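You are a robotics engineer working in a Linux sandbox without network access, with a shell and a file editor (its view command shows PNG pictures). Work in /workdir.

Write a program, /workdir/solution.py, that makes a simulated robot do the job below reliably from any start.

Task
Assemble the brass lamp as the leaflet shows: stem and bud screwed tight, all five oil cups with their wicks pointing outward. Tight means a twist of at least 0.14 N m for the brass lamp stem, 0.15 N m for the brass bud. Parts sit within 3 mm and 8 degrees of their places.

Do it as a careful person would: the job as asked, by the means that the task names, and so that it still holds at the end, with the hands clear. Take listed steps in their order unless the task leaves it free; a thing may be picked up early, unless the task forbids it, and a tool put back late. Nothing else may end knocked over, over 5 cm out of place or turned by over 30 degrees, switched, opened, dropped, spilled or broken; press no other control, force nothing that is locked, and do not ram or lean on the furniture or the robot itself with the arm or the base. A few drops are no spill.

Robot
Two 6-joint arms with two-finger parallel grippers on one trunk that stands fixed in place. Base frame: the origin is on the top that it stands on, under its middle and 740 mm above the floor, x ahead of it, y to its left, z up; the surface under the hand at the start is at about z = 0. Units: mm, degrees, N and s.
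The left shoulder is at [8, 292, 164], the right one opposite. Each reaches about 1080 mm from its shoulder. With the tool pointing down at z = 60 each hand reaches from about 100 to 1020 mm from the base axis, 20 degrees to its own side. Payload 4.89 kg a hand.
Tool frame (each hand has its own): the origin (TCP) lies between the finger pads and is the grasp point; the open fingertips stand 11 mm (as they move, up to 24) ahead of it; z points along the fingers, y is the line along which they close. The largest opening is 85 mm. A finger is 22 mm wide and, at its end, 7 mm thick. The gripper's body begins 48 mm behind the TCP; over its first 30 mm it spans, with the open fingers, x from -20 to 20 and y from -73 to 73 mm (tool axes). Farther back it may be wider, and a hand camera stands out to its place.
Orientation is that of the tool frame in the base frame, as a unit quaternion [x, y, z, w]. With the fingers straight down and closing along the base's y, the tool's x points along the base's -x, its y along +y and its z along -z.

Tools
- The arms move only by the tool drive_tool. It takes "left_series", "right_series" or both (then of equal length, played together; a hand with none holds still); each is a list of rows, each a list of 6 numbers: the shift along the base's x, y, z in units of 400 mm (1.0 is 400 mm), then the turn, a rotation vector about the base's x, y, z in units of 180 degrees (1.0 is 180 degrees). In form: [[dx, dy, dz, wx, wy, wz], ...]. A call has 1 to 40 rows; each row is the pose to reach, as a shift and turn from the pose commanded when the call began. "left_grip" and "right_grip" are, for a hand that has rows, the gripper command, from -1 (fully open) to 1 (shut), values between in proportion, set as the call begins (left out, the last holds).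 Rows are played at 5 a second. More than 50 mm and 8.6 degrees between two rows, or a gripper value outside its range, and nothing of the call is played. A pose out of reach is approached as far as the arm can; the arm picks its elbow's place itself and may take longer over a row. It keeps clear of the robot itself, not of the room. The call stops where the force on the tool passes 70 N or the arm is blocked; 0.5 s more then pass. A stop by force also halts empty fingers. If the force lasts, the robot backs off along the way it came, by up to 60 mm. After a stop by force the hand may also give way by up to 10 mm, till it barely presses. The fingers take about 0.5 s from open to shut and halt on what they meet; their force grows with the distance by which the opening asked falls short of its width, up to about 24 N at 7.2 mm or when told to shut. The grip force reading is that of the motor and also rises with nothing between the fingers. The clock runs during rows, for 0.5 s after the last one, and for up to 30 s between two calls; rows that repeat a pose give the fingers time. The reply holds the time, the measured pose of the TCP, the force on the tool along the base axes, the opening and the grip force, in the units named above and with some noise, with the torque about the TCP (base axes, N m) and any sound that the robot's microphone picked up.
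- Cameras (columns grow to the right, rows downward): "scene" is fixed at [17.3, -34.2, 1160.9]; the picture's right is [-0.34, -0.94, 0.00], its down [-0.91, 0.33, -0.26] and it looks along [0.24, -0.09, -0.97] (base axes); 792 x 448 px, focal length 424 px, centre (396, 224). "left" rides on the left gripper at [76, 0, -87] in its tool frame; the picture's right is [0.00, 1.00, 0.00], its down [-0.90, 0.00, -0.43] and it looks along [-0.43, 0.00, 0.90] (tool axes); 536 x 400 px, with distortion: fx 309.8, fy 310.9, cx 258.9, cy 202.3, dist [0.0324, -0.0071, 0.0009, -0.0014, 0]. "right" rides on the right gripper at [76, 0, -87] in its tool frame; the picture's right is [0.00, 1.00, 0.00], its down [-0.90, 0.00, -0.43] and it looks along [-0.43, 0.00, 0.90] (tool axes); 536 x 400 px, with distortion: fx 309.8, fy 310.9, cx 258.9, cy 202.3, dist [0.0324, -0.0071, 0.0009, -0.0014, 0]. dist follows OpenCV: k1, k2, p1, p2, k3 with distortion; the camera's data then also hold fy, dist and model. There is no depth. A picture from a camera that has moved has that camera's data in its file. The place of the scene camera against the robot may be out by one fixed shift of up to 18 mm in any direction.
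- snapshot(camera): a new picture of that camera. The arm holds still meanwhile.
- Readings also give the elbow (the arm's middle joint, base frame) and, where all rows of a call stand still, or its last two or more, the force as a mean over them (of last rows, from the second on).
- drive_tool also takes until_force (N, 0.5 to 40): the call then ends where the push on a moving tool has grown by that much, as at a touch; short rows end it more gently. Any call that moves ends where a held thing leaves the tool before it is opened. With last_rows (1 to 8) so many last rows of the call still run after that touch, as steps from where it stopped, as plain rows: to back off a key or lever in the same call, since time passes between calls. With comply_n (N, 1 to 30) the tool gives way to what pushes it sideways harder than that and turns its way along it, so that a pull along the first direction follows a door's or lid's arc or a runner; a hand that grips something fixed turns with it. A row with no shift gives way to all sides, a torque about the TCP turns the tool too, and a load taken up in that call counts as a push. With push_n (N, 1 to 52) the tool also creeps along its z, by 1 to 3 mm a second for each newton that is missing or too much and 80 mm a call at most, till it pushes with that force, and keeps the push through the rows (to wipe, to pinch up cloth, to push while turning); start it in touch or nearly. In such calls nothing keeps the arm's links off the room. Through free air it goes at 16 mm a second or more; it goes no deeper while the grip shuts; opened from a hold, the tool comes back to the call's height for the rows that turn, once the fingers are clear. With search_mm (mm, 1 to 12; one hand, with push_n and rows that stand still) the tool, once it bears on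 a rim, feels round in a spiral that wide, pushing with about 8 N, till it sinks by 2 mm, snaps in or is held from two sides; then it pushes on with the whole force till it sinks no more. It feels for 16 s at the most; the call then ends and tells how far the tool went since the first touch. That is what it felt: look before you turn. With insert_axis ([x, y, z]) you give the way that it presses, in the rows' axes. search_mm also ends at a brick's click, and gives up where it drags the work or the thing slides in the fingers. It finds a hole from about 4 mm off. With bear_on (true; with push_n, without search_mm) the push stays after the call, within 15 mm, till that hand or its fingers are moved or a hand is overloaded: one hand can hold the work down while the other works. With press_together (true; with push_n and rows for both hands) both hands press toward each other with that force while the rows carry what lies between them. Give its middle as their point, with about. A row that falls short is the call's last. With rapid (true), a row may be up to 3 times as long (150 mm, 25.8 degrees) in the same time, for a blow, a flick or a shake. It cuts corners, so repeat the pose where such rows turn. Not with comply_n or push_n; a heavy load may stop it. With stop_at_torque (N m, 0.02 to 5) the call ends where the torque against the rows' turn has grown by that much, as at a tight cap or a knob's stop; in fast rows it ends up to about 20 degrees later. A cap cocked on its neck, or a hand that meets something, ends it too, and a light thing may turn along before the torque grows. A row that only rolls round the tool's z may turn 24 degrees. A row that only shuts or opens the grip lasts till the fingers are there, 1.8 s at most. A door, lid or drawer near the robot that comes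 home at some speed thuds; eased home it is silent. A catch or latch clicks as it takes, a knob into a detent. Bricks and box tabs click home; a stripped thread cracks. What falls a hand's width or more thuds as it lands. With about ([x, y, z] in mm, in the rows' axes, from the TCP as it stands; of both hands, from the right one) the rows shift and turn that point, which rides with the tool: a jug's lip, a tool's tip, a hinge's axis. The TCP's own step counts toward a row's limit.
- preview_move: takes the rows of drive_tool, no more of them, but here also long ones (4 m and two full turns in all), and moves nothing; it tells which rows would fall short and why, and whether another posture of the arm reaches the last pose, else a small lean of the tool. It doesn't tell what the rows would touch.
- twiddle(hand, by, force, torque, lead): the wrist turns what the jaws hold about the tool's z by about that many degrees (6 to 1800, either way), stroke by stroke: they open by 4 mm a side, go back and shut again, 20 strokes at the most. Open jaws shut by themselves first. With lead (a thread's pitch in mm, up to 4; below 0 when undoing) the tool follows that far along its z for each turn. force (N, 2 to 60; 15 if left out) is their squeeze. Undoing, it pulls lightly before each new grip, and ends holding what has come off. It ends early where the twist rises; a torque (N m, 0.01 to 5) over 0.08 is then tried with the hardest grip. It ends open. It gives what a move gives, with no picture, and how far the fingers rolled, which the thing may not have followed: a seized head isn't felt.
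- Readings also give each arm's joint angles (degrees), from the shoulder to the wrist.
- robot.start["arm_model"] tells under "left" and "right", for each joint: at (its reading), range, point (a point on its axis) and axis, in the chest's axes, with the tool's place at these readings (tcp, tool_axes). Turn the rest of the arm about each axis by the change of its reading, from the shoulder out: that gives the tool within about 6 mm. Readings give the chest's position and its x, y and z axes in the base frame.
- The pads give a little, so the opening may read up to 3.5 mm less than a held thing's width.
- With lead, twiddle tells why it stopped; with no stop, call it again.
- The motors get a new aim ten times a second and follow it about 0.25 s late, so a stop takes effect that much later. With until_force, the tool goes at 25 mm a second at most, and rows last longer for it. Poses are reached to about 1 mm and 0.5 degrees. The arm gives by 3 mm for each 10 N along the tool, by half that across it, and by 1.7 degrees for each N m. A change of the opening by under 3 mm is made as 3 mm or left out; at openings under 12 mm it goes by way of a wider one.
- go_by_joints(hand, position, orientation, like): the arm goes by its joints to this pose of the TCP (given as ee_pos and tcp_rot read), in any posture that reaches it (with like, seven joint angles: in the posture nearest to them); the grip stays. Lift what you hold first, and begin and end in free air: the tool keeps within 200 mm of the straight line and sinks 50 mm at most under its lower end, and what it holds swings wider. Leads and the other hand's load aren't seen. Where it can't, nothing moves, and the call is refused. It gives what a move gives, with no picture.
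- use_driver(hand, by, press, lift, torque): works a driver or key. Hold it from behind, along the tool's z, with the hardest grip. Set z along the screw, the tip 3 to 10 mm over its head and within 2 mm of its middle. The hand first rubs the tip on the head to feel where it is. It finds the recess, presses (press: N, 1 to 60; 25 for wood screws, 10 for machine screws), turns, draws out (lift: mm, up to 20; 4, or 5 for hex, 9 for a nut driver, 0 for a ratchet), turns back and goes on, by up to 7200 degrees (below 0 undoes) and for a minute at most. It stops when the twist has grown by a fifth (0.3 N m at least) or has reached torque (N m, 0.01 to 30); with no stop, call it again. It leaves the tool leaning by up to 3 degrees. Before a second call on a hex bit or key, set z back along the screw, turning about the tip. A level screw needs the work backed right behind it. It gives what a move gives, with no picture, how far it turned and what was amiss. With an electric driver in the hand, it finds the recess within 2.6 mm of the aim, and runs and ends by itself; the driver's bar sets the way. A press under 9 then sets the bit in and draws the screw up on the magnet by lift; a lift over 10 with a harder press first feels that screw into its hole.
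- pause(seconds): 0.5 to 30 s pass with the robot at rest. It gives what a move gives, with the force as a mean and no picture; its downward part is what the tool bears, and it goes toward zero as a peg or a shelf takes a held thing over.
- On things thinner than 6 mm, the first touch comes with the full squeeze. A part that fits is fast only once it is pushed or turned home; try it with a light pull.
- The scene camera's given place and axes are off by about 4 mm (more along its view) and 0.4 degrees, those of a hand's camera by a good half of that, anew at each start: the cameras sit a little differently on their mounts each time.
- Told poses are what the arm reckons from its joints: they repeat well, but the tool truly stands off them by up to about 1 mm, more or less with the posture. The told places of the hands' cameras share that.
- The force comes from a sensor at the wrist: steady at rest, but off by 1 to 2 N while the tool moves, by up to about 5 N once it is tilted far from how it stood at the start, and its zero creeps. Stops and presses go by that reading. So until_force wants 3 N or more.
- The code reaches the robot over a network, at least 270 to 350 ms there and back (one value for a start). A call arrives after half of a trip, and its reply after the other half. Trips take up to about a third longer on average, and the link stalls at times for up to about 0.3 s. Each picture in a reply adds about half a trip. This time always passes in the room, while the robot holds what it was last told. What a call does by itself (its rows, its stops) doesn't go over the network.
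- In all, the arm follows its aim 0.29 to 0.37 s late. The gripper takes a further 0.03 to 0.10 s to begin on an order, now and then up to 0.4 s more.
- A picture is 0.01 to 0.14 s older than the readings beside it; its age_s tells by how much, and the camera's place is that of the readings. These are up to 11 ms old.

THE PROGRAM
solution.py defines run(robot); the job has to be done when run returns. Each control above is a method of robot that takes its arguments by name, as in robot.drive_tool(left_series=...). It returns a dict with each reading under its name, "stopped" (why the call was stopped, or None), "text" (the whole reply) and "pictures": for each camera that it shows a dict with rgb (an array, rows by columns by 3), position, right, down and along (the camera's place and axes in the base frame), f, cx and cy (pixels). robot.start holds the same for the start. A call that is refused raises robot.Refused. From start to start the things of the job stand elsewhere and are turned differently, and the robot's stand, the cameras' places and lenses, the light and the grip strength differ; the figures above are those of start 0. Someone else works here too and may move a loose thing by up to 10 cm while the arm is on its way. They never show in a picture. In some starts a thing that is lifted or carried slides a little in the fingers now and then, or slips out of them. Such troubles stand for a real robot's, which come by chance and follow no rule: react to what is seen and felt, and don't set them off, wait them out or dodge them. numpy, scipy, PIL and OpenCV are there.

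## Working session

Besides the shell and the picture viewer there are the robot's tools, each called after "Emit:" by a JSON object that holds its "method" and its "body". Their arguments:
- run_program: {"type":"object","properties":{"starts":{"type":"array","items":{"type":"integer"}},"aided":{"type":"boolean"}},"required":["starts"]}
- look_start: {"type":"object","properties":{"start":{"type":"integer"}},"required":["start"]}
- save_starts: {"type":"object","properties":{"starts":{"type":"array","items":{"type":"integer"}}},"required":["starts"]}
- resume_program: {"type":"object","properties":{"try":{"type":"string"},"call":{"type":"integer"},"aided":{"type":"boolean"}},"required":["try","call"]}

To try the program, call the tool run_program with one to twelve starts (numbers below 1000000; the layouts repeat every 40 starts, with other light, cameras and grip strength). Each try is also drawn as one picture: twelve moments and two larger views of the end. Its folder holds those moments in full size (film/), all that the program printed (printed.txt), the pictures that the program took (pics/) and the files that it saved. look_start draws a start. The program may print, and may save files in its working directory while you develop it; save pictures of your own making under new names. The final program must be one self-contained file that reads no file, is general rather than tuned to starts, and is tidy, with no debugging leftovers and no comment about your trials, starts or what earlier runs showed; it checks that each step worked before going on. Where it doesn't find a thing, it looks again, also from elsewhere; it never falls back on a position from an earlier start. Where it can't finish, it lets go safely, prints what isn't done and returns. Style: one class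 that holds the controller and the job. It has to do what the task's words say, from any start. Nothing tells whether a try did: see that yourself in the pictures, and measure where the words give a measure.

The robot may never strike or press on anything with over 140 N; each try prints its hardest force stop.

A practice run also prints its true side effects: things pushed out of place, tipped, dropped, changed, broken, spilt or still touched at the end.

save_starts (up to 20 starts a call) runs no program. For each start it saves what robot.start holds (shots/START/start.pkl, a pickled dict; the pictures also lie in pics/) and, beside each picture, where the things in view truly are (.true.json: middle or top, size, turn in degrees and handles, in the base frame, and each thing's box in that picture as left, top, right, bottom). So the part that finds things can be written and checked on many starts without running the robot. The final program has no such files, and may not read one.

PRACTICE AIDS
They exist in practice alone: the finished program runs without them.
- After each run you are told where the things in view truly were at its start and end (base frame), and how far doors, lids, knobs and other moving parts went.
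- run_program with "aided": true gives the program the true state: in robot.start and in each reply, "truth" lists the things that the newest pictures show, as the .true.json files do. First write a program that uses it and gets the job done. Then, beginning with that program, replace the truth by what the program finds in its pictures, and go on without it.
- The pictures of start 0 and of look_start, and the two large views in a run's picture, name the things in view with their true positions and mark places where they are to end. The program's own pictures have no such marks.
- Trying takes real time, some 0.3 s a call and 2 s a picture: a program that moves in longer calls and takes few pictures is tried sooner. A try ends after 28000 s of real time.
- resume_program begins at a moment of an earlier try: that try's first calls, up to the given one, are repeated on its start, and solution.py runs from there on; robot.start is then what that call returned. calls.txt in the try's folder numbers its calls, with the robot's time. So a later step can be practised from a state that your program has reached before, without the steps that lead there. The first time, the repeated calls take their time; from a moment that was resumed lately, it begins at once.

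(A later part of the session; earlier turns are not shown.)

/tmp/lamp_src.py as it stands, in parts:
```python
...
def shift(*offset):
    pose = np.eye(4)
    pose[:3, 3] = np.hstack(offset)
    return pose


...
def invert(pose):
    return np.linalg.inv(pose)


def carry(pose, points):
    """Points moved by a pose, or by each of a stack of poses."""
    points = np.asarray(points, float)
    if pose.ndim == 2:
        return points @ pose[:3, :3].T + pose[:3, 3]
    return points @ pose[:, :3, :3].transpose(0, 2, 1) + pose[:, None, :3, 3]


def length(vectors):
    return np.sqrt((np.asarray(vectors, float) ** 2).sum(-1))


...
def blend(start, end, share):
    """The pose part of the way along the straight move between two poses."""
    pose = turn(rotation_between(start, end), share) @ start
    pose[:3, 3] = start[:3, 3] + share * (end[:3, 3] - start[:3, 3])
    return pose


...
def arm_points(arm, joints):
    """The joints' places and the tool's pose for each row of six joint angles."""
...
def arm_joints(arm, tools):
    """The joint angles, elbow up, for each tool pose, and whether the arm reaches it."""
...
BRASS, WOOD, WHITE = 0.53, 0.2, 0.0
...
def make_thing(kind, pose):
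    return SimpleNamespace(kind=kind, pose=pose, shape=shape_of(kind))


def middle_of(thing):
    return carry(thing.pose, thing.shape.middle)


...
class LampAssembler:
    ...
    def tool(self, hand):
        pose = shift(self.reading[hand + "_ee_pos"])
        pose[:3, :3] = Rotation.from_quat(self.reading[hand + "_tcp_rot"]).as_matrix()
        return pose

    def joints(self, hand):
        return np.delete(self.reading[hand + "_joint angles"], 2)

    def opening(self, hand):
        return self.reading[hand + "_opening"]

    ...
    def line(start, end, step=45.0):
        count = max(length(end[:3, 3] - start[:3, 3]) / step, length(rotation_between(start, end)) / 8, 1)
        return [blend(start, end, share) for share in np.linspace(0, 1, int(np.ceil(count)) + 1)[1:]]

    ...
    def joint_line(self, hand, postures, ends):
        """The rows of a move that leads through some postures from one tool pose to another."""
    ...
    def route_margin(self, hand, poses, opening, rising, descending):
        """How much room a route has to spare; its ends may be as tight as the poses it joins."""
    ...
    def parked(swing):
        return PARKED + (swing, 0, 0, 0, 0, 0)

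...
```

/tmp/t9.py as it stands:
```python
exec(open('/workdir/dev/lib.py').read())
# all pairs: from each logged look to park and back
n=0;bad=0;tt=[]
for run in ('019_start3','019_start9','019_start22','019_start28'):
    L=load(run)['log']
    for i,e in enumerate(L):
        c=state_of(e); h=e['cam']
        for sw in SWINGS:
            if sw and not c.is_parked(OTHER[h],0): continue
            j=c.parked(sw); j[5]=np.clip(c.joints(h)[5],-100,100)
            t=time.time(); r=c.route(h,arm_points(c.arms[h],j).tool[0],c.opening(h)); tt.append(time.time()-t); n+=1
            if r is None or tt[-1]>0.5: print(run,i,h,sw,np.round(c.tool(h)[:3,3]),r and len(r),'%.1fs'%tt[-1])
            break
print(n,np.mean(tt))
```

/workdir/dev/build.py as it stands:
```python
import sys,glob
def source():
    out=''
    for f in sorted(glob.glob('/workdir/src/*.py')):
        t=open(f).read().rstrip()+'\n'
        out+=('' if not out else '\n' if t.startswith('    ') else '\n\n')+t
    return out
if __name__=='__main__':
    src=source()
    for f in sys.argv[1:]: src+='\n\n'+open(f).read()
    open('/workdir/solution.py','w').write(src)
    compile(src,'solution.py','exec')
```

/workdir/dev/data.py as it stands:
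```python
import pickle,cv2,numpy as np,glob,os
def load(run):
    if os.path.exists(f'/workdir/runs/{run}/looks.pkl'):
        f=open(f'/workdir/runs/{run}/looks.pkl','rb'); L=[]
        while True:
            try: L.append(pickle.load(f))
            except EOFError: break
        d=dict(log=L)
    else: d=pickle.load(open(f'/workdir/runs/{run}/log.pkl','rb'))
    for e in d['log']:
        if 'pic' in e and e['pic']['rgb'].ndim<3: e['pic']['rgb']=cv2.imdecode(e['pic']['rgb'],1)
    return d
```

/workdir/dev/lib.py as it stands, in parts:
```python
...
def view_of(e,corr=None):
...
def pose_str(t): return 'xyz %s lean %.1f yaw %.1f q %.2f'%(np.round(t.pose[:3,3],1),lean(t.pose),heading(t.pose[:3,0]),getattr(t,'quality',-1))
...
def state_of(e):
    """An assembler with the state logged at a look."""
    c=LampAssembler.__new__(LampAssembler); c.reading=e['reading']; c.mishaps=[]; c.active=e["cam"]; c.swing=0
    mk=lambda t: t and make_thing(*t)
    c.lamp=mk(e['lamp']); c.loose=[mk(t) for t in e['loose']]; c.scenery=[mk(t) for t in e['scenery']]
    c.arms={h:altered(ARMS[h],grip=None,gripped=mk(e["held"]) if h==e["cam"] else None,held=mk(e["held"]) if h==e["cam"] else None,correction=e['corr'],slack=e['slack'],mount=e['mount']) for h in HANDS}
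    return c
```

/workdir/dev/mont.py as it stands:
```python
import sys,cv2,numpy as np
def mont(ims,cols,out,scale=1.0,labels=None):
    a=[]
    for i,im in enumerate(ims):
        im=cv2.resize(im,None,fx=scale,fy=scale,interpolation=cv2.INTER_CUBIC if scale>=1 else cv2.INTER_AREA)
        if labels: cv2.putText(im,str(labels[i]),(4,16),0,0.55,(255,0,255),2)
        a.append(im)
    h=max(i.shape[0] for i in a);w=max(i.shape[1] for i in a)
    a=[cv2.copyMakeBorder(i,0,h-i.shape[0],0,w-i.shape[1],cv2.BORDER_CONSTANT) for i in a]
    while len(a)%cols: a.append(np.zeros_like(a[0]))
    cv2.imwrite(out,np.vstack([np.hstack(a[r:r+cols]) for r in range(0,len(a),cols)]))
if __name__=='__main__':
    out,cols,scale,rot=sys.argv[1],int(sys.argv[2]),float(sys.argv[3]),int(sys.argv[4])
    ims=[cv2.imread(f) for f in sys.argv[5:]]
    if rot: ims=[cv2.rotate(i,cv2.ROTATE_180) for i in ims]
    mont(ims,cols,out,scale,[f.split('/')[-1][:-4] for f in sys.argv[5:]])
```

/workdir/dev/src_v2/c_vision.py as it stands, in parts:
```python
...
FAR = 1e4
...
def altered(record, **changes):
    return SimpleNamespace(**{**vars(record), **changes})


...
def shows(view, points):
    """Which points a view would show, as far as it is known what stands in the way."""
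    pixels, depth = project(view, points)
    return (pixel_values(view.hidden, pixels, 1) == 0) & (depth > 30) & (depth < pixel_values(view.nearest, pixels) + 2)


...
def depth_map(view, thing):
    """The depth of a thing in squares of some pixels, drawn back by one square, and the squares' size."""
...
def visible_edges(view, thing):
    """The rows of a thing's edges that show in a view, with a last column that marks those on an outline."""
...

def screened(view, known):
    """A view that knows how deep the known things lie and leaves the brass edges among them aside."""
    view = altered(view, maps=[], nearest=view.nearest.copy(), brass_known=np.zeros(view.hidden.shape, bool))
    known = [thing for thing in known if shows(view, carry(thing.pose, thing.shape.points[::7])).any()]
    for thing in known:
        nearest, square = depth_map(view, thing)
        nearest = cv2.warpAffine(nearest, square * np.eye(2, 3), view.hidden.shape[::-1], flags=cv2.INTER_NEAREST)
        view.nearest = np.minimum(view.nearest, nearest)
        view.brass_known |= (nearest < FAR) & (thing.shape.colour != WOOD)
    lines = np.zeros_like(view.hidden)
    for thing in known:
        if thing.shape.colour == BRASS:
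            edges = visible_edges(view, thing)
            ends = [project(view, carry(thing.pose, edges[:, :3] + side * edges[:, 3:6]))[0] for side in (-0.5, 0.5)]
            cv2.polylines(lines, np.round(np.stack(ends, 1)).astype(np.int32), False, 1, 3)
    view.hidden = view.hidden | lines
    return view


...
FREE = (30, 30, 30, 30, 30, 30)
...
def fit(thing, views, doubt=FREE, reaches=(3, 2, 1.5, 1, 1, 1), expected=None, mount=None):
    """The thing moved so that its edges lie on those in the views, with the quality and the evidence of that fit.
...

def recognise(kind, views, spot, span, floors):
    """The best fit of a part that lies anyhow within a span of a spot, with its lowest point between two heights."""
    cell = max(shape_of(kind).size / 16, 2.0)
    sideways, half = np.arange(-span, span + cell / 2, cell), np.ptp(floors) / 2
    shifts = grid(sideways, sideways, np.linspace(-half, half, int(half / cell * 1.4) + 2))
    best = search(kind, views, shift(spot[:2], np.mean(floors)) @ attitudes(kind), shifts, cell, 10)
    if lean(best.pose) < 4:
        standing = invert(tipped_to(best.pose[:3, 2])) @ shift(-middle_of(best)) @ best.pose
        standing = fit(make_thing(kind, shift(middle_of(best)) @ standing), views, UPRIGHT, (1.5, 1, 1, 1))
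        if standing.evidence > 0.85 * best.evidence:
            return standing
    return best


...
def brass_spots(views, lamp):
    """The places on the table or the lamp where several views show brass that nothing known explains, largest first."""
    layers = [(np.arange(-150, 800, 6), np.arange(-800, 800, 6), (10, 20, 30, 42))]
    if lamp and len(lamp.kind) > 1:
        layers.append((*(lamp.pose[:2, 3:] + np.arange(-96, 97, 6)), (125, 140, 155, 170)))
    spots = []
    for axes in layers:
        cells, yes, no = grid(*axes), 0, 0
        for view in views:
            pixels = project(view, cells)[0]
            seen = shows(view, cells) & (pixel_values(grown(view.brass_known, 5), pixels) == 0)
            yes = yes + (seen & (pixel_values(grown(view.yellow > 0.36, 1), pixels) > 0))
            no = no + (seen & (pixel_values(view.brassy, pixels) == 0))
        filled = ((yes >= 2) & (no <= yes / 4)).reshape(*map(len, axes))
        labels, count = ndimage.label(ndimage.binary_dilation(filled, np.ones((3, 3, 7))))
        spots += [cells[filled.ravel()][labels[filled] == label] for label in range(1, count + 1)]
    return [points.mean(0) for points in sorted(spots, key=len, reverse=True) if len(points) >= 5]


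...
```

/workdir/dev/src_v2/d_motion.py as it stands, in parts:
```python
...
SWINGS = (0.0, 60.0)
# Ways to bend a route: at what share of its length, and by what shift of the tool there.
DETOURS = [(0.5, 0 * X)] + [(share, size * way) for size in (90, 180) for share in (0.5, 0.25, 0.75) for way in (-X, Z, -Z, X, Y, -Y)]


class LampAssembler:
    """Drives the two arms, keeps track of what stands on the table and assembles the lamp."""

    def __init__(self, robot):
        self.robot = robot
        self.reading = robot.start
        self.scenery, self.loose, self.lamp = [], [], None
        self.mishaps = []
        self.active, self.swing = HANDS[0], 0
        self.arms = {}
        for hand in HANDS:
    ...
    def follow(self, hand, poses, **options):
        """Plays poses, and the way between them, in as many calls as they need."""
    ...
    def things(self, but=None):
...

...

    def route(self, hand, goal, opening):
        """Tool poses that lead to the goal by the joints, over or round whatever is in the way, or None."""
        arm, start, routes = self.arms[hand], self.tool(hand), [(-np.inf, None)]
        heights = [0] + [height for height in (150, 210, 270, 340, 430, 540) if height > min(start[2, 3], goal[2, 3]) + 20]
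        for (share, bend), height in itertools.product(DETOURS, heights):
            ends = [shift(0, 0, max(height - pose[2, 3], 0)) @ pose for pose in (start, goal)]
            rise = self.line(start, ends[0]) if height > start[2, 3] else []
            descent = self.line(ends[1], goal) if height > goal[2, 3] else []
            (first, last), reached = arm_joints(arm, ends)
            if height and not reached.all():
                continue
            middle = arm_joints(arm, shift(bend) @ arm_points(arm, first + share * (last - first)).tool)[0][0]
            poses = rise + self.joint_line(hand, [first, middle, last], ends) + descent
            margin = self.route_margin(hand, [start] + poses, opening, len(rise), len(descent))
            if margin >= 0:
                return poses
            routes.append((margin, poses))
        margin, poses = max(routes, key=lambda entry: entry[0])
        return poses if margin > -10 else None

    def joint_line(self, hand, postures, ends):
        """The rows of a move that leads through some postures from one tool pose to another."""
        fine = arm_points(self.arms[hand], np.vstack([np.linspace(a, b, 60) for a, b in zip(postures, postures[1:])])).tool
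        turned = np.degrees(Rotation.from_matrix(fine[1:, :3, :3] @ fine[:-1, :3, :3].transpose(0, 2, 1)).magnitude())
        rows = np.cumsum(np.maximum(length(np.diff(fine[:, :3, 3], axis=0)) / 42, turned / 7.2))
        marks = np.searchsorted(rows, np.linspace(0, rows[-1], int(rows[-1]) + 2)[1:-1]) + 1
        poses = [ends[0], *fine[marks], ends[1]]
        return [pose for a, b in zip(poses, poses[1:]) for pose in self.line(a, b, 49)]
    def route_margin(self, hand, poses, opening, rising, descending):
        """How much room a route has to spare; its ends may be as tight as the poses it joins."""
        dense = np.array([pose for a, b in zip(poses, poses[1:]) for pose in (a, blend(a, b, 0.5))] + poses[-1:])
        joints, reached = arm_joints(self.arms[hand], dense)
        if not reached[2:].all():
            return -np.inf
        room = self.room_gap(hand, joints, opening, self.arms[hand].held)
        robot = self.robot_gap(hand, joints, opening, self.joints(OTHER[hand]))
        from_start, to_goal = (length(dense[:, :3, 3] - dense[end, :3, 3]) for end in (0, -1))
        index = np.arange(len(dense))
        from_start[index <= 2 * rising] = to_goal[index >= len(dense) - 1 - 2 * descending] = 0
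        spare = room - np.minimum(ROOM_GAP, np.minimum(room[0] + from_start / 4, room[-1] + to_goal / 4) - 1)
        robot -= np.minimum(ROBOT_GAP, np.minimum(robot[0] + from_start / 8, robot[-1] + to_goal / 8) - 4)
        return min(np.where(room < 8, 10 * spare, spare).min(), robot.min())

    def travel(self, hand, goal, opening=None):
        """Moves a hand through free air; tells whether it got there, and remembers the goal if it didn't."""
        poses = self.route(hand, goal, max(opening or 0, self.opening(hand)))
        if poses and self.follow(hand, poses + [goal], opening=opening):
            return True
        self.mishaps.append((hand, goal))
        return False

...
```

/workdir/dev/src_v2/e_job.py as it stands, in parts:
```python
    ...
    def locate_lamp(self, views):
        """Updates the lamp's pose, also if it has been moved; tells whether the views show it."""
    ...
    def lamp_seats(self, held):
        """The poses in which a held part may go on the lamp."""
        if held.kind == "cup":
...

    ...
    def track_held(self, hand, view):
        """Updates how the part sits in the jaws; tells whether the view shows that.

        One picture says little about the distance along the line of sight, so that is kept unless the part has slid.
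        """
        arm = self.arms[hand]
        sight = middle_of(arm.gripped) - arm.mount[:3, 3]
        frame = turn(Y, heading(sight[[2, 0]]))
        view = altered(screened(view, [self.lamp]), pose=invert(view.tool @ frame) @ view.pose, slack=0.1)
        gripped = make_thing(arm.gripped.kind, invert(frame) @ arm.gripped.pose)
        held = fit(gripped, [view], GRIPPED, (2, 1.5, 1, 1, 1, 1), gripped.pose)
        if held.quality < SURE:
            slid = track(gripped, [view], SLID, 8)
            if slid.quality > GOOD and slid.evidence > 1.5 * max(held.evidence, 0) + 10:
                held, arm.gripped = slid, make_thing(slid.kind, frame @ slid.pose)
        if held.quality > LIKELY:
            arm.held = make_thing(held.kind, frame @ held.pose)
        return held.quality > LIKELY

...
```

View /tmp/a.png

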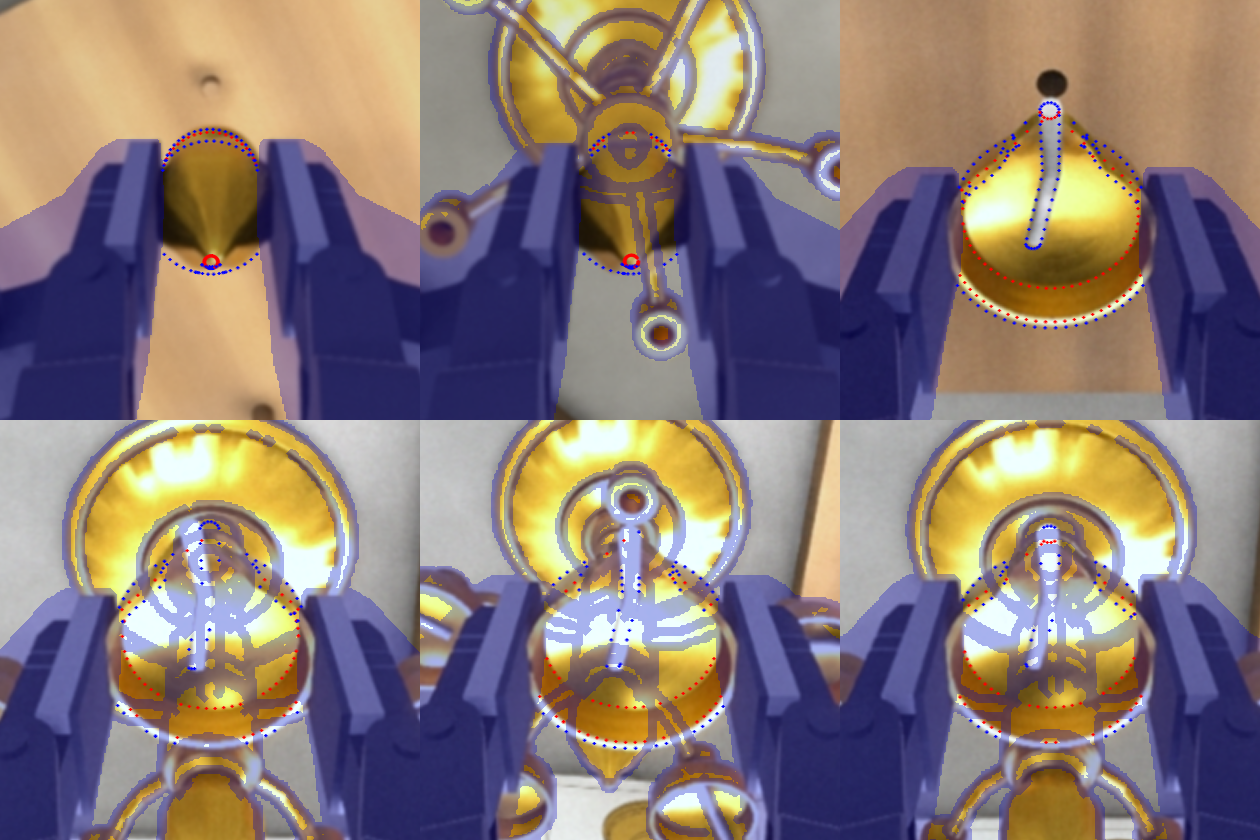

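```bash
cd /workdir && awk '$1>=900 && $1<=972' runs/020_start28/trace.txt | cut -c1-125 | grep -v "track_held"; echo;  awk '$1>=316 && $1<=328' runs/020_start22/trace.txt | cut -c1-150|grep -v "> "; grep -m3 "recognise () = bracket" runs/020_start22/trace.txt | cut -c1-150;  awk '$1>=828 && $1<=913' runs/020_start22/trace.txt | cut -c1-150|grep -v "> "
```

```text
 906   97    reach_for = True
 908   97    set_jaws (left, 0) = None | [164.8, -144.5, 29.9] F [0.4, -0.5, -0.5] op 41.2 
 912   97   pick = True
 912   97   look #78 left pose[ 163.5 -159.1   78. ] tilt 17
 912   97    fit = cup[29.7 -0.4 21.6] lean 116.4 yaw 149.1 q 0.52 e 100 <truth [165.0, -149.0, 56.0] tilt 47>
 912   97   > put_on_lamp left
 912   97    choose_seat () = pose[ 301.6 -218.6  130.3] tilt 180
 916   97    look #79 left pose[ 308.3 -214.1  246.2] tilt 30
 916   97     fit = cup[29.7 -0.4 21.7] lean 116.5 yaw 148.8 q 0.53 e 85 <err [-273.7   87.9 -108.3] 41>
 916   97    track () = lamp7[ 325.3 -154.3    0.3] lean 0.0 yaw 36.0 q 0.51 e 224 <err [ 1.3 -0.3  0.3]>
 916   97    sight_seat () = pose[ 307.9 -214.   166.5] tilt 30
 922   98    look #80 left pose[ 310.5 -215.3  189.4] tilt 30
 922   98     fit = cup[29.7 -0.4 21.6] lean 116.4 yaw 148.8 q 0.54 e 81 <err [-273.7   87.9 -108.4] 41>
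 922   98    track () = lamp7[ 325.4 -154.4    0.3] lean 0.0 yaw 36.1 q 0.51 e 406 <err [ 1.4 -0.4  0.3]>
 922   98    sight_seat () = pose[ 308.2 -214.2  166.5] tilt 30
 922   98    > insert left, pose[ 308.2 -214.2  166.5] tilt 30
 928   98     play (left, [14]) = False | [308.4, -214.0, 177.2] F [0.5, 1.5, 2.3] op 41.2 es on the row's line, as far along
 931   98     play (left, [13]) = False | [309.7, -213.8, 177.5] F [0.2, 2.1, 2.4] op 41.2 es on the row's line, as far along
 935   98     play (left, [14]) = False | [305.9, -214.1, 175.4] F [-0.3, 2.1, 0.7] op 41.2 es on the row's line, as far alon
 939   98     play (left, [12]) = False | [309.2, -212.8, 177.3] F [0.2, 1.8, 2.6] op 41.2 es on the row's line, as far along
 942   98     play (left, [13]) = False | [307.9, -216.0, 177.1] F [0.8, 2.3, 1.9] op 41.2 es on the row's line, as far along
 946   98     play (left, [13]) = False | [307.1, -214.6, 176.3] F [-0.1, 1.9, 2.3] op 41.2 es on the row's line, as far alon
 950   98     play (left, [13]) = False | [308.2, -213.0, 177.1] F [0.3, 2.0, 2.4] op 41.2 es on the row's line, as far along
 953   98     play (left, [13]) = False | [308.5, -216.0, 177.1] F [0.4, 1.8, 2.1] op 41.2 es on the row's line, as far along
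 957   98     play (left, [13]) = False | [310.9, -213.0, 177.2] F [0.1, 1.9, 2.2] op 41.2 es on the row's line, as far along
 961   98     play (left, [13]) = False | [308.8, -211.7, 177.2] F [-0.1, 1.7, 2.5] op 41.2 es on the row's line, as far alon
 964   98     play (left, [13]) = False | [307.2, -211.7, 177.2] F [0.5, 1.8, 2.6] op 41.2 es on the row's line, as far along
 970   98     play (left, [13]) = False | [306.1, -213.3, 166.4] F [-0.3, 1.7, 2.8] op 41.2 es on the row's line, as far alon
 970   98    insert = True
 971   98    set_jaws (left, 58) = None | [306.1, -213.3, 166.4] F [0.0, 2.0, 2.3] op 58.0 

 316   52    look #24 left pose[ 258.5 -154.8  204.7] tilt 14
 316   52    track () = lamp1[ 268.4 -149.2   -0.1] lean 0.0 yaw -0.0 q 0.43 e 300 <err [ 0.4  0.8 -0.1]>
 316   54    recognise () = stem[ 268.4 -149.    36. ] lean 0.0 yaw -6.0 q 0.36 e 85 <err [0.4 1.  0. ]>
 316   54   examine = stem[ 268.4 -149.    36. ] lean 0.0 yaw -6.0 <err [0.4 1.  0. ]>
 316   54  find = stem[ 268.4 -149.    36. ] lean 0.0 yaw -6.0 <err [0.4 1.  0. ]>
 316   54  misfit () = socket 0 aside 0.2 above 0.1 turned 0.0
 316   54 mount = True
 322   54    look #25 left pose[346.2 185.  146.4] tilt 14
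 327   54    look #26 left pose[333.3 211.2 146.9] tilt 15
 327   56    recognise () = bracket[347.4 201.   45.3] lean 177.4 yaw -28.1 q 0.19 e 33 <err [ 0.1  0.2 25.3] -0>
 327   56   examine = None
  79   18   recognise () = bracket[347.4 201.3  19.1] lean 0.0 yaw 43.8 q 0.30 e 180 <err [ 0.   0.4 -0.9] -0>
 327   56    recognise () = bracket[347.4 201.   45.3] lean 177.4 yaw -28.1 q 0.19 e 33 <err [ 0.1  0.2 25.3] -0>
 346   60    recognise () = bracket[347.3 201.3  19.4] lean 0.1 yaw 44.1 q 0.36 e 226 <err [-0.1  0.4 -0.6] 0>
 828   98    look #74 right pose[ 236.1 -499.6  138.1] tilt 27
 828   99    recognise () = cup[ 189.7 -476.6    1.5] lean 47.5 yaw 166.6 q 0.41 e 45 <truth [181.0, -472.0, 14.0] tilt 47>
 828   99   examine = cup[ 189.7 -476.6    1.5] lean 47.5 yaw 166.6 <truth [181.0, -472.0, 14.0] tilt 47>
 828   99  find = cup[ 189.7 -476.6    1.5] lean 47.5 yaw 166.6 <truth [181.0, -472.0, 14.0] tilt 47>
 828   99  misfit () = socket 4 aside 315.8 above -128.5 turned 155.0
 828  100   plan () = None
 828  100   plan () = plan(right sw0 cost 92 pitch 90 w42 op58 table_seats)
 840  100     look #75 right pose[ 221.7 -489.2   75.6] tilt 43
 840  100     fit = cup[ 189.8 -476.3    1.5] lean 47.5 yaw 166.7 q 0.29 e 48 <truth [181.0, -472.0, 14.0] tilt 47>
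 846  100    reach_for = True
 848  100    set_jaws (right, 0) = None | [182.5, -478.9, 31.4] F [3.1, 1.1, 0.7] op 41.7 
 852  100   pick = True
 852  101   look #76 right pose[ 211.8 -486.2   69.2] tilt 43
 852  101    fit = cup[-9.7 -0.  29.7] lean 129.0 yaw 0.0 q 0.06 e -32
 852  101    track () = cup[-11.8   1.2  27. ] lean 131.7 yaw -2.3 q 0.21 e 15
 852  101   track_held = False
 852  101    choose_seat () = pose[380.  -30.    1.4] tilt 140
 864  101    play (right, [27]) = False | [377.5, -32.7, 29.0] F [1.7, 0.7, 1.7] op 41.7 es on the row's line, as far along as the tool got
 866  101    set_jaws (right, 58) = None | [377.5, -32.6, 29.0] F [1.8, 1.2, 1.2] op 58.5 
 868  101   put_down = None
 868  101  bring = True
 874  101    look #77 right pose[373.3 -38.4  97.4] tilt 15
 880  102    look #78 right pose[369.8 -39.4 153.3] tilt 3
 880  103    recognise () = cup[382.8 -25.6   2.1] lean 47.5 yaw 103.3 q 0.41 e 103 <truth [372.0, -28.0, 14.0] tilt 47>
 880  103   examine = cup[382.8 -25.6   2.1] lean 47.5 yaw 103.3 <truth [372.0, -28.0, 14.0] tilt 47>
 880  103  find = cup[382.8 -25.6   2.1] lean 47.5 yaw 103.3 <truth [372.0, -28.0, 14.0] tilt 47>
 880  103  misfit () = socket 1 aside 147.4 above -127.9 turned 49.4
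 880  103   plan () = plan(left sw0 cost 30 pitch -45 w42 op58 lamp_seats)
 891  103     look #79 left pose[358.3 -30.6  91. ] tilt 8
 891  103     fit = cup[382.5 -25.1   2. ] lean 47.9 yaw 103.4 q 0.40 e 85 <truth [372.0, -28.0, 14.0] tilt 47>
 897  103    reach_for = True
 899  103    set_jaws (left, 0) = None | [366.2, -36.1, 31.0] F [-0.1, -1.1, -0.1] op 41.7 
 903  103    play (left, [11]) = False | [359.8, -32.7, 76.5] F [-0.2, -0.9, -0.3] op 0.0 e tool; the commanded pose is now the measured one
 903  103   pick = False
 903  103  bring = True
 906  103    look #80 left pose[364.9 -29.1 144.7] tilt 14
 912  103    look #81 left pose[385.  -24.  142.4] tilt 2
 912  105    recognise () = cup[360.6 -23.1  34.3] lean 65.2 yaw 89.0 q 0.12 e -14 <truth [372.0, -24.0, 9.0] tilt 47>
 912  105   examine = None
```

```bash
cd /workdir && python3 - <<'EOF'
def sub(p, a, b):
    s=open(p).read(); assert s.count(a)==1, (p,a,s.count(a)); open(p,'w').write(s.replace(a,b))
V,M,J='src/c_vision.py','src/d_motion.py','src/e_job.py'
# A: known edges that lie behind the wanted thing are not masked
sub(V,'''def screened(view, known):
    """A view that knows how deep the known things lie and leaves the brass edges among them aside."""
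    view = altered(view, maps=[], nearest=view.nearest.copy(), brass_known=np.zeros(view.hidden.shape, bool))
    known = [thing for thing in known if shows(view, carry(thing.pose, thing.shape.points[::7])).any()]
    for thing in known:
        nearest, square = depth_map(view, thing)
        nearest = cv2.warpAffine(nearest, square * np.eye(2, 3), view.hidden.shape[::-1], flags=cv2.INTER_NEAREST)
        view.nearest = np.minimum(view.nearest, nearest)
        view.brass_known |= (nearest < FAR) & (thing.shape.colour != WOOD)
    lines = np.zeros_like(view.hidden)
    for thing in known:
        if thing.shape.colour == BRASS:
            edges = visible_edges(view, thing)
''','''def depth_image(view, thing):
    nearest, square = depth_map(view, thing)
    return cv2.warpAffine(nearest, square * np.eye(2, 3), view.hidden.shape[::-1], flags=cv2.INTER_NEAREST)


def screened(view, known, sought=None):
    """A view that knows how deep the known things lie and leaves their brass edges aside, unless the sought one covers them."""
    view = altered(view, maps=[], nearest=view.nearest.copy(), taken=np.zeros(view.hidden.shape, bool))
    known = [thing for thing in known if shows(view, carry(thing.pose, thing.shape.points[::7])).any()]
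    for thing in known:
        nearest = depth_image(view, thing)
        view.nearest = np.minimum(view.nearest, nearest)
        view.taken |= (nearest < FAR) & (thing.shape.colour != WOOD)
    covered = altered(view, nearest=np.minimum(view.nearest, depth_image(view, sought))) if sought else view
    lines = np.zeros_like(view.hidden)
    for thing in known:
        if thing.shape.colour == BRASS:
            edges = visible_edges(covered, thing)
''')
sub(V,'view.brass_known, 5','view.taken, 5')
sub(V,'''def recognise(kind, views, spot, span, floors):
    """The best fit of a part that lies anyhow within a span of a spot, with its lowest point between two heights."""''',
'''def recognise(kind, views, spot, span, floors, guess=None):
    """The best fit of a part that lies anyhow within a span of a spot, with its lowest point between two heights."""''')
sub(V,'''shifts, cell, 10)
''','''shifts, cell, 10)
    if guess:
        best = max(best, fit(guess, views, FREE, (6, 5, 4, 3, 2, 1.5, 1, 1, 1)), key=lambda thing: thing.evidence)
''')
sub(J,'''        view = altered(screened(view, [self.lamp]), pose=invert(view.tool @ frame) @ view.pose, slack=0.1)
''','''        view = screened(view, [self.lamp], make_thing(arm.held.kind, view.tool @ arm.held.pose))
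        view = altered(view, pose=invert(view.tool @ frame) @ view.pose, slack=0.1)
''')
# B: routes
sub(M,'''# Ways to bend a route: at what share of its length, and by what shift of the tool there.
DETOURS = [(0.5, 0 * X)] + [(share, size * way) for size in (90, 180) for share in (0.5, 0.25, 0.75) for way in (-X, Z, -Z, X, Y, -Y)]
''','''# Ever wider ways to bend a route: shifts of the tool where it has risen, halfway along and where it starts to sink.
DETOURS = np.random.default_rng(0).normal(size=(50, 3, 3)) * np.linspace(0, 1, 50)[:, None, None] ** 0.3 * [[60], [130], [60]]
''')
sub(M,'''        for (share, bend), height in itertools.product(DETOURS, heights):
            ends = [shift(0, 0, max(height - pose[2, 3], 0)) @ pose for pose in (start, goal)]
''','''        for bends, height in itertools.product(DETOURS, heights):
            ends = [shift(bend[:2], height - pose[2, 3]) @ pose if height > pose[2, 3] else pose
                    for pose, bend in zip((start, goal), bends[::2])]
''')
sub(M,'shift(bend) @ arm_points(arm, first + share * (last - first)).tool','shift(bends[1]) @ arm_points(arm, (first + last) / 2).tool')
EOF
cat > /tmp/t12.py <<'EOF'
exec(open('/workdir/dev/lib.py').read())
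L=load('020_start15')['log']
i=[k for k,e in enumerate(L) if e['held'] and 1025<e['reading']['time']<1040][0]
c=state_of(L[i]); h='right'
seat=c.lamp_seats(c.arms[h].held)[0]
t=time.time(); r=c.route(h,shift(0,0,82)@seat@invert(c.arms[h].held.pose),41); print(r and len(r),time.time()-t, r and np.round([p[:3,3] for p in r[::2]]))
EOF
python3 /tmp/t12.py; python3 /tmp/t9.py
cat > /tmp/t13.py <<'EOF'
exec(open('/workdir/dev/lib.py').read())
# examine fits with and without the sought part covering the lamp's edges; also with the part wrongly expected
for run in ('020_start24','020_start22','020_start9'):
    L=load(run)['log']
    for i,e in enumerate(L[:-1]):
        if e['tag']=='look_round' and L[i+1]['tag']=='look_round' and L[i-1]['tag']!='look_round' and e['loose'] and e['loose'][0][1][2,3]>30:
            c=state_of(e); part=c.loose[0]; V=[view_of(x,x['corr']) for x in L[i:i+2]]
            c.locate_lamp([screened(v,[part]) for v in V]); s='%s %d %s'%(run[-2:],i,part.kind)
            for sought in (None,part):
                W=[screened(v,c.things(part),sought) for v in V]; floor=part.pose[2,3]
                r=recognise(part.kind,W,middle_of(part),14,(floor-12,floor+10),part); s+=' | %s e %.0f'%(pose_str(r),r.evidence)
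            print(s)
EOF
python3 /tmp/t13.py
```

```text
39 7.23824405670166 [[ 234. -165.  103.]
 [ 216. -194.  174.]
 [ 211. -206.  210.]
 [ 220. -199.  210.]
 [ 228. -193.  211.]
 [ 238. -187.  211.]
 [ 252. -180.  211.]
 [ 269. -172.  211.]
 [ 288. -165.  211.]
 [ 308. -160.  211.]
 [ 332. -155.  211.]
 [ 355. -152.  211.]
 [ 360. -135.  215.]
 [ 361. -112.  221.]
 [ 360.  -93.  226.]
 [ 359.  -70.  232.]
 [ 356.  -48.  238.]
 [ 353.  -29.  243.]
 [ 348.   -7.  249.]
 [ 342.   12.  254.]]
019_start3 29 left 0.0 [ 411. -330.  221.] 25 0.9s
019_start3 30 left 0.0 [ 418. -368.  222.] None 0.8s
019_start3 31 left 0.0 [ 218. -453.  222.] 30 1.2s
019_start3 45 left 0.0 [ 410. -331.  222.] 25 0.9s
019_start9 29 left 0.0 [ 418. -368.  222.] None 0.9s
019_start9 30 left 0.0 [ 412. -331.  223.] 25 0.9s
019_start22 29 left 0.0 [ 410. -331.  223.] 25 0.9s
019_start22 30 left 0.0 [ 417. -368.  222.] None 0.9s
019_start22 31 left 0.0 [ 218. -452.  222.] 30 1.2s
019_start22 81 left 0.0 [ 333. -394.  107.] 25 0.5s
019_start22 82 left 0.0 [ 332. -393.  105.] 25 0.6s
019_start22 101 left 0.0 [ 186. -461.   93.] 28 0.8s
019_start28 29 left 0.0 [ 410. -329.  222.] 25 1.0s
019_start28 30 left 0.0 [ 417. -367.  222.] None 1.0s
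019_start28 31 left 0.0 [ 220. -452.  223.] 30 1.3s
462 0.05168568726741907
24 20 stem | xyz [309.8 -66.5  41. ] lean 0.1 yaw 5.3 q 0.30 e 62 | xyz [309.7 -66.5  41. ] lean 0.1 yaw 2.2 q 0.31 e 74
24 23 stem | xyz [308.7 -65.1  36. ] lean 0.1 yaw 6.8 q 0.31 e 65 | xyz [308.6 -65.1  35.9] lean 0.1 yaw 5.3 q 0.31 e 75
24 31 bracket | xyz [308.4 -65.3 121.5] lean 0.0 yaw 36.3 q 0.40 e 230 | xyz [308.4 -65.3 121.5] lean 0.0 yaw 36.3 q 0.40 e 246
24 46 bud | xyz [308.9 -65.4 151.6] lean 0.0 yaw -8.8 q 0.33 e 24 | xyz [308.9 -65.4 151.7] lean 0.0 yaw -0.7 q 0.33 e 28
24 49 bud | xyz [308.6 -65.3 146. ] lean 0.0 yaw -10.8 q 0.32 e 23 | xyz [308.5 -65.5 145.7] lean 0.0 yaw -1.6 q 0.29 e 22
24 57 cup | xyz [289.7  -1.9 130.1] lean 0.0 yaw 109.6 q 0.41 e 97 | xyz [289.7  -1.9 130.1] lean 0.0 yaw 109.7 q 0.40 e 106
24 65 cup | xyz [365.9 -26.4 130.3] lean 0.0 yaw 36.0 q 0.48 e 122 | xyz [365.8 -26.4 130.3] lean 0.0 yaw 36.0 q 0.47 e 139
24 73 cup | xyz [ 289.8 -130.2  130. ] lean 0.0 yaw -107.6 q 0.45 e 88 | xyz [ 289.8 -130.2  130. ] lean 0.0 yaw -107.7 q 0.47 e 129
24 81 cup | xyz [ 363.1 -105.   129.9] lean 0.0 yaw -36.4 q 0.33 e 65 | xyz [ 363.1 -104.9  130. ] lean 0.0 yaw -36.4 q 0.33 e 77
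24 101 cup | xyz [241.9 -66.6 130.3] lean 0.0 yaw 179.6 q 0.42 e 86 | xyz [241.9 -66.6 130.3] lean 0.0 yaw 179.9 q 0.42 e 108
22 20 stem | xyz [ 269.  -149.8   41. ] lean 0.0 yaw 48.8 q 0.35 e 85 | xyz [ 269.  -149.8   41.1] lean 0.0 yaw 64.5 q 0.35 e 94
22 23 stem | xyz [ 268.4 -149.    36. ] lean 0.0 yaw -16.0 q 0.38 e 98 | xyz [ 268.4 -149.    36. ] lean 0.0 yaw -13.5 q 0.38 e 109
22 36 bracket | xyz [ 268.4 -149.7  121.2] lean 0.1 yaw 36.3 q 0.48 e 315 | xyz [ 268.4 -149.7  121.2] lean 0.1 yaw 36.3 q 0.48 e 329
22 44 bud | xyz [ 268.7 -149.3  152.1] lean 0.0 yaw 30.7 q 0.30 e 20 | xyz [ 268.7 -149.3  152.3] lean 0.0 yaw 27.1 q 0.32 e 26
22 47 bud | xyz [ 268.5 -149.4  146.9] lean 0.0 yaw 2.6 q 0.33 e 25 | xyz [ 268.5 -149.3  147. ] lean 0.0 yaw 0.1 q 0.32 e 28
22 55 cup | xyz [ 324.1 -109.4  130.1] lean 0.0 yaw 35.6 q 0.46 e 96 | xyz [ 324.1 -109.4  130.1] lean 0.0 yaw 35.6 q 0.45 e 121
22 63 cup | xyz [ 200.5 -150.   130. ] lean 0.0 yaw 179.9 q 0.43 e 85 | xyz [ 200.5 -150.   130. ] lean 0.0 yaw -180.0 q 0.42 e 102
22 71 cup | xyz [ 247.4 -215.4  130. ] lean 0.0 yaw -107.9 q 0.49 e 105 | xyz [ 247.4 -215.4  130. ] lean 0.0 yaw -108.0 q 0.52 e 151
22 80 cup | xyz [360.5 -22.7  37.5] lean 67.2 yaw 90.5 q 0.11 e -14 | xyz [360.5 -22.7  37.5] lean 67.2 yaw 90.5 q 0.11 e -14
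22 88 cup | xyz [ 323.9 -191.   130.1] lean 0.0 yaw -35.9 q 0.43 e 80 | xyz [ 323.9 -190.9  130.1] lean 0.0 yaw -35.8 q 0.44 e 112
22 102 cup | xyz [247.5 -85.8 130.3] lean 0.0 yaw 107.7 q 0.47 e 113 | xyz [247.5 -85.7 130.3] lean 0.0 yaw 107.8 q 0.46 e 126
t9 20 stem | xyz [291.7 -14.4  40.8] lean 0.1 yaw 3.3 q 0.40 e 107 | xyz [291.7 -14.4  40.8] lean 0.1 yaw -1.2 q 0.41 e 122
t9 23 stem | xyz [290.4 -13.3  36. ] lean 0.1 yaw 7.3 q 0.41 e 108 | xyz [290.4 -13.2  36.1] lean 0.1 yaw 7.7 q 0.41 e 121
t9 31 bracket | xyz [290.  -13.4 120.5] lean 0.0 yaw 36.0 q 0.51 e 319 | xyz [290.  -13.4 120.5] lean 0.0 yaw 36.0 q 0.50 e 336
t9 39 bud | xyz [290.4 -13.2 152.1] lean 0.0 yaw -0.1 q 0.39 e 30 | xyz [290.4 -13.2 152. ] lean 0.0 yaw -1.2 q 0.39 e 35
t9 42 bud | xyz [290.4 -13.6 147.3] lean 0.0 yaw -0.1 q 0.38 e 31 | xyz [290.3 -13.6 147.3] lean 0.0 yaw -2.4 q 0.36 e 33
t9 54 cup | xyz [270.4  50.6 129.8] lean 0.0 yaw 108.2 q 0.51 e 123 | xyz [270.4  50.6 129.7] lean 0.0 yaw 108.3 q 0.50 e 149
t9 62 cup | xyz [271.3 -79.  129.8] lean 0.0 yaw -107.1 q 0.50 e 104 | xyz [271.4 -79.1 129.8] lean 0.0 yaw -107.5 q 0.50 e 140
t9 70 cup | xyz [346.7 -54.  129.8] lean 0.0 yaw -35.2 q 0.43 e 83 | xyz [346.7 -54.  129.8] lean 0.0 yaw -35.1 q 0.45 e 118
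t9 78 cup | xyz [346.7  26.1 129.9] lean 0.0 yaw 36.8 q 0.40 e 95 | xyz [346.8  26.1 129.9] lean 0.0 yaw 36.8 q 0.42 e 116
t9 86 cup | xyz [223.7 -14.9 130.2] lean 0.0 yaw -173.9 q 0.49 e 116 | xyz [223.7 -14.9 130.2] lean 0.0 yaw -173.8 q 0.49 e 142
t9 92 cup | xyz [223.9 -14.6 130.1] lean 0.0 yaw -174.2 q 0.49 e 116 | xyz [223.9 -14.5 130. ] lean 0.0 yaw -174.2 q 0.50 e 143
t9 98 cup | xyz [223.4 -14.4 130.1] lean 0.0 yaw 179.7 q 0.50 e 122 | xyz [223.4 -14.4 130. ] lean 0.0 yaw 179.8 q 0.51 e 145
```

```bash
cd /workdir && cat > /tmp/t14.py <<'EOF'
exec(open('/workdir/dev/lib.py').read())
cases=[]
for run,i in (('019_start3',29),('019_start3',30),('019_start3',31),('019_start22',81),('019_start22',101)):
    e=load(run)['log'][i]; c=state_of(e); h=e['cam']; j=c.parked(0); j[5]=np.clip(c.joints(h)[5],-100,100)
    cases.append((c,h,arm_points(c.arms[h],j).tool[0],c.opening(h)))
L=load('020_start15')['log']
i=[k for k,e in enumerate(L) if e['held'] and 1025<e['reading']['time']<1040][0]
c=state_of(L[i]); h='right'; seat=c.lamp_seats(c.arms[h].held)[0]
cases.append((c,h,shift(0,0,82)@seat@invert(c.arms[h].held.pose),41))
def trial(self,hand,goal,opening,bends,height,share):
    arm,start=self.arms[hand],self.tool(hand)
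    ends=[shift(b[:2],max(height-p[2,3],0))@p for p,b in zip((start,goal),bends[::2])]
    rise,descent=self.line(start,ends[0]),self.line(ends[1],goal)
    (first,last),reached=arm_joints(arm,ends)
    if not reached.all(): return -np.inf
    middle=arm_joints(arm,shift(bends[1])@arm_points(arm,first+share*(last-first)).tool)[0][0]
    poses=rise+self.joint_line(hand,[first,middle,last],ends)+descent
    return self.route_margin(hand,[start]+poses,opening,len(rise),len(descent))
rng=np.random.default_rng(1)
for c,h,g,o in cases:
    hs=[0]+[x for x in (150,210,270,340,430,540) if x>min(c.tool(h)[2,3],g[2,3])+20]
    out=''
    for a,b,sh in ((60,130,0),(60,130,.35),(120,80,0),(120,130,.35),(160,0,0)):
        m=np.array([trial(c,h,g,o,rng.normal(size=(3,3))*[[a],[b],[a]],x,0.5+rng.uniform(-sh,sh)) for _ in range(60) for x in hs])
        out+=' | %2d %2d %4.0f'%((m>=0).sum(),(m>-10).sum(),m.max())
    print(np.round(c.tool(h)[:3,3]),out,flush=True)
EOF
python3 /tmp/t14.py
```

```text
[ 411. -330.  221.]  |  8 16   40 | 12 18   39 | 34 37   40 | 19 25   40 | 24 35   40
[ 418. -368.  222.]  |  1  2   12 |  3  6   18 | 11 15   29 |  9 16   30 | 10 14   30
[ 218. -453.  222.]  |  7  9    8 |  4  7    8 |  9 17    8 | 13 18    8 | 17 19    8
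[ 333. -394.  107.]  | 16 22   24 | 12 22   24 | 12 20   24 | 10 17   24 | 18 21   24
[ 186. -461.   93.]  |  6 14    4 |  6 12    4 |  7 17    4 | 12 19    4 | 15 22    4
[ 243. -150.   68.]  |  1 21    1 |  0 33   -1 |  4 26    1 |  1 17    1 |  2 12    1
```

```bash
cd /workdir && python3 - <<'EOF'
import re
def sub(p, a, b):
    s=open(p).read(); assert s.count(a)==1, (p,a,s.count(a)); open(p,'w').write(s.replace(a,b))
def between(p, a, b, new):
    s=open(p).read(); i=s.index(a); j=s.index(b,i); open(p,'w').write(s[:i]+new+s[j:])
V,M,J='src/c_vision.py','src/d_motion.py','src/e_job.py'
between(M,'# Ever wider ways','\n\nclass Lamp','''# Ever wider sideways shifts for the first and the last leg of a route.
DETOURS = np.random.default_rng(0).normal(size=(90, 2, 2)) * 190 * np.linspace(0, 1, 90)[:, None, None] ** 0.4
''')
between(M,'    def route(self','        joints, reached = arm_joints(self.arms[hand], dense)','''    def route(self, hand, goal, opening):
        """Tool poses that lead to the goal by the joints, over or round whatever is in the way, or None."""
        start, routes = self.tool(hand), [(-np.inf, None)]
        heights = [0] + [height for height in (150, 210, 270, 340, 430, 540) if height > min(start[2, 3], goal[2, 3]) + 20]
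        for asides, height in itertools.product(DETOURS, heights):
            ends = [shift(aside, max(height - pose[2, 3], 0)) @ pose for pose, aside in zip((start, goal), asides)]
            postures, reached = arm_joints(self.arms[hand], ends)
            if reached.all() or not (height or asides.any()):
                corners = [start, ends[0], *self.joint_line(hand, *postures), ends[1], goal]
                poses = [pose for a, b in zip(corners, corners[1:]) if not np.allclose(a, b) for pose in self.line(a, b, 49)]
                routes.append((self.route_margin(hand, [start, *poses, goal], opening), poses + [goal]))
                if routes[-1][0] >= 0:
                    break
        margin, poses = max(routes, key=lambda entry: entry[0])
        return poses if margin > -10 else None

    def joint_line(self, hand, first, last):
        """The tool's poses, a row apart, between two postures."""
        fine = arm_points(self.arms[hand], np.linspace(first, last, 120)).tool
        turned = np.degrees(Rotation.from_matrix(fine[1:, :3, :3] @ fine[:-1, :3, :3].transpose(0, 2, 1)).magnitude())
        rows = np.cumsum(np.maximum(length(np.diff(fine[:, :3, 3], axis=0)) / 42, turned / 7.2))
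        return fine[np.searchsorted(rows, np.linspace(0, rows[-1], int(rows[-1]) + 2)[1:-1]) + 1]

    def route_margin(self, hand, poses, opening):
        """How much room a route has to spare; near its ends it may be as tight as the poses it joins."""
        dense = np.array([pose for a, b in zip(poses, poses[1:]) for pose in (a, blend(a, b, 0.5))])
''')
between(M,'        from_start, to_goal =','        spare = room','''        from_start, to_goal = (length(dense[:, :2, 3] - dense[end, :2, 3]) for end in (0, -1))
''')
sub(M,'self.follow(hand, poses + [goal], opening=opening)','self.follow(hand, poses, opening=opening)')
EOF
sed -n '/def route(/,/def parked/p' src/d_motion.py; python3 /tmp/t12.py; python3 /tmp/t9.py
```

```text
    def route(self, hand, goal, opening):
        """Tool poses that lead to the goal by the joints, over or round whatever is in the way, or None."""
        start, routes = self.tool(hand), [(-np.inf, None)]
        heights = [0] + [height for height in (150, 210, 270, 340, 430, 540) if height > min(start[2, 3], goal[2, 3]) + 20]
        for asides, height in itertools.product(DETOURS, heights):
            ends = [shift(aside, max(height - pose[2, 3], 0)) @ pose for pose, aside in zip((start, goal), asides)]
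            postures, reached = arm_joints(self.arms[hand], ends)
            if reached.all() or not (height or asides.any()):
                corners = [start, ends[0], *self.joint_line(hand, *postures), ends[1], goal]
                poses = [pose for a, b in zip(corners, corners[1:]) if not np.allclose(a, b) for pose in self.line(a, b, 49)]
                routes.append((self.route_margin(hand, [start, *poses, goal], opening), poses + [goal]))
                if routes[-1][0] >= 0:
                    break
        margin, poses = max(routes, key=lambda entry: entry[0])
        return poses if margin > -10 else None

    def joint_line(self, hand, first, last):
        """The tool's poses, a row apart, between two postures."""
        fine = arm_points(self.arms[hand], np.linspace(first, last, 120)).tool
        turned = np.degrees(Rotation.from_matrix(fine[1:, :3, :3] @ fine[:-1, :3, :3].transpose(0, 2, 1)).magnitude())
        rows = np.cumsum(np.maximum(length(np.diff(fine[:, :3, 3], axis=0)) / 42, turned / 7.2))
        return fine[np.searchsorted(rows, np.linspace(0, rows[-1], int(rows[-1]) + 2)[1:-1]) + 1]

    def route_margin(self, hand, poses, opening):
        """How much room a route has to spare; near its ends it may be as tight as the poses it joins."""
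        dense = np.array([pose for a, b in zip(poses, poses[1:]) for pose in (a, blend(a, b, 0.5))])
        joints, reached = arm_joints(self.arms[hand], dense)
        if not reached[2:].all():
            return -np.inf
        room = self.room_gap(hand, joints, opening, self.arms[hand].held)
        robot = self.robot_gap(hand, joints, opening, self.joints(OTHER[hand]))
        from_start, to_goal = (length(dense[:, :2, 3] - dense[end, :2, 3]) for end in (0, -1))
        spare = room - np.minimum(ROOM_GAP, np.minimum(room[0] + from_start / 4, room[-1] + to_goal / 4) - 1)
        robot -= np.minimum(ROBOT_GAP, np.minimum(robot[0] + from_start / 8, robot[-1] + to_goal / 8) - 4)
        return min(np.where(room < 8, 10 * spare, spare).min(), robot.min())

    def travel(self, hand, goal, opening=None):
        """Moves a hand through free air; tells whether it got there, and remembers the goal if it didn't."""
        poses = self.route(hand, goal, max(opening or 0, self.opening(hand)))
        if poses and self.follow(hand, poses, opening=opening):
            return True
        self.mishaps.append((hand, goal))
        return False

    @staticmethod
    def parked(swing):
42 6.652115106582642 [[ 219. -166.   96.]
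 [ 172. -196.  153.]
 [ 125. -226.  210.]
 [ 124. -218.  210.]
 [ 123. -210.  211.]
 [ 122. -201.  212.]
 [ 122. -191.  213.]
 [ 122. -181.  214.]
 [ 122. -170.  216.]
 [ 123. -159.  218.]
 [ 125. -149.  221.]
 [ 127. -136.  224.]
 [ 129. -124.  227.]
 [ 133. -111.  230.]
 [ 137.  -99.  234.]
 [ 143.  -85.  239.]
 [ 149.  -73.  243.]
 [ 156.  -59.  249.]
 [ 164.  -46.  254.]
 [ 253.  -17.  254.]
 [ 342.   12.  254.]]
019_start3 31 left 0.0 [ 218. -453.  222.] 24 1.2s
019_start3 34 left 0.0 [-162.  287.  222.] 26 0.5s
019_start22 31 left 0.0 [ 218. -452.  222.] 24 1.1s
019_start28 30 left 0.0 [ 417. -367.  222.] 31 0.5s
019_start28 31 left 0.0 [ 220. -452.  223.] 24 1.1s
462 0.033119763646806986
```

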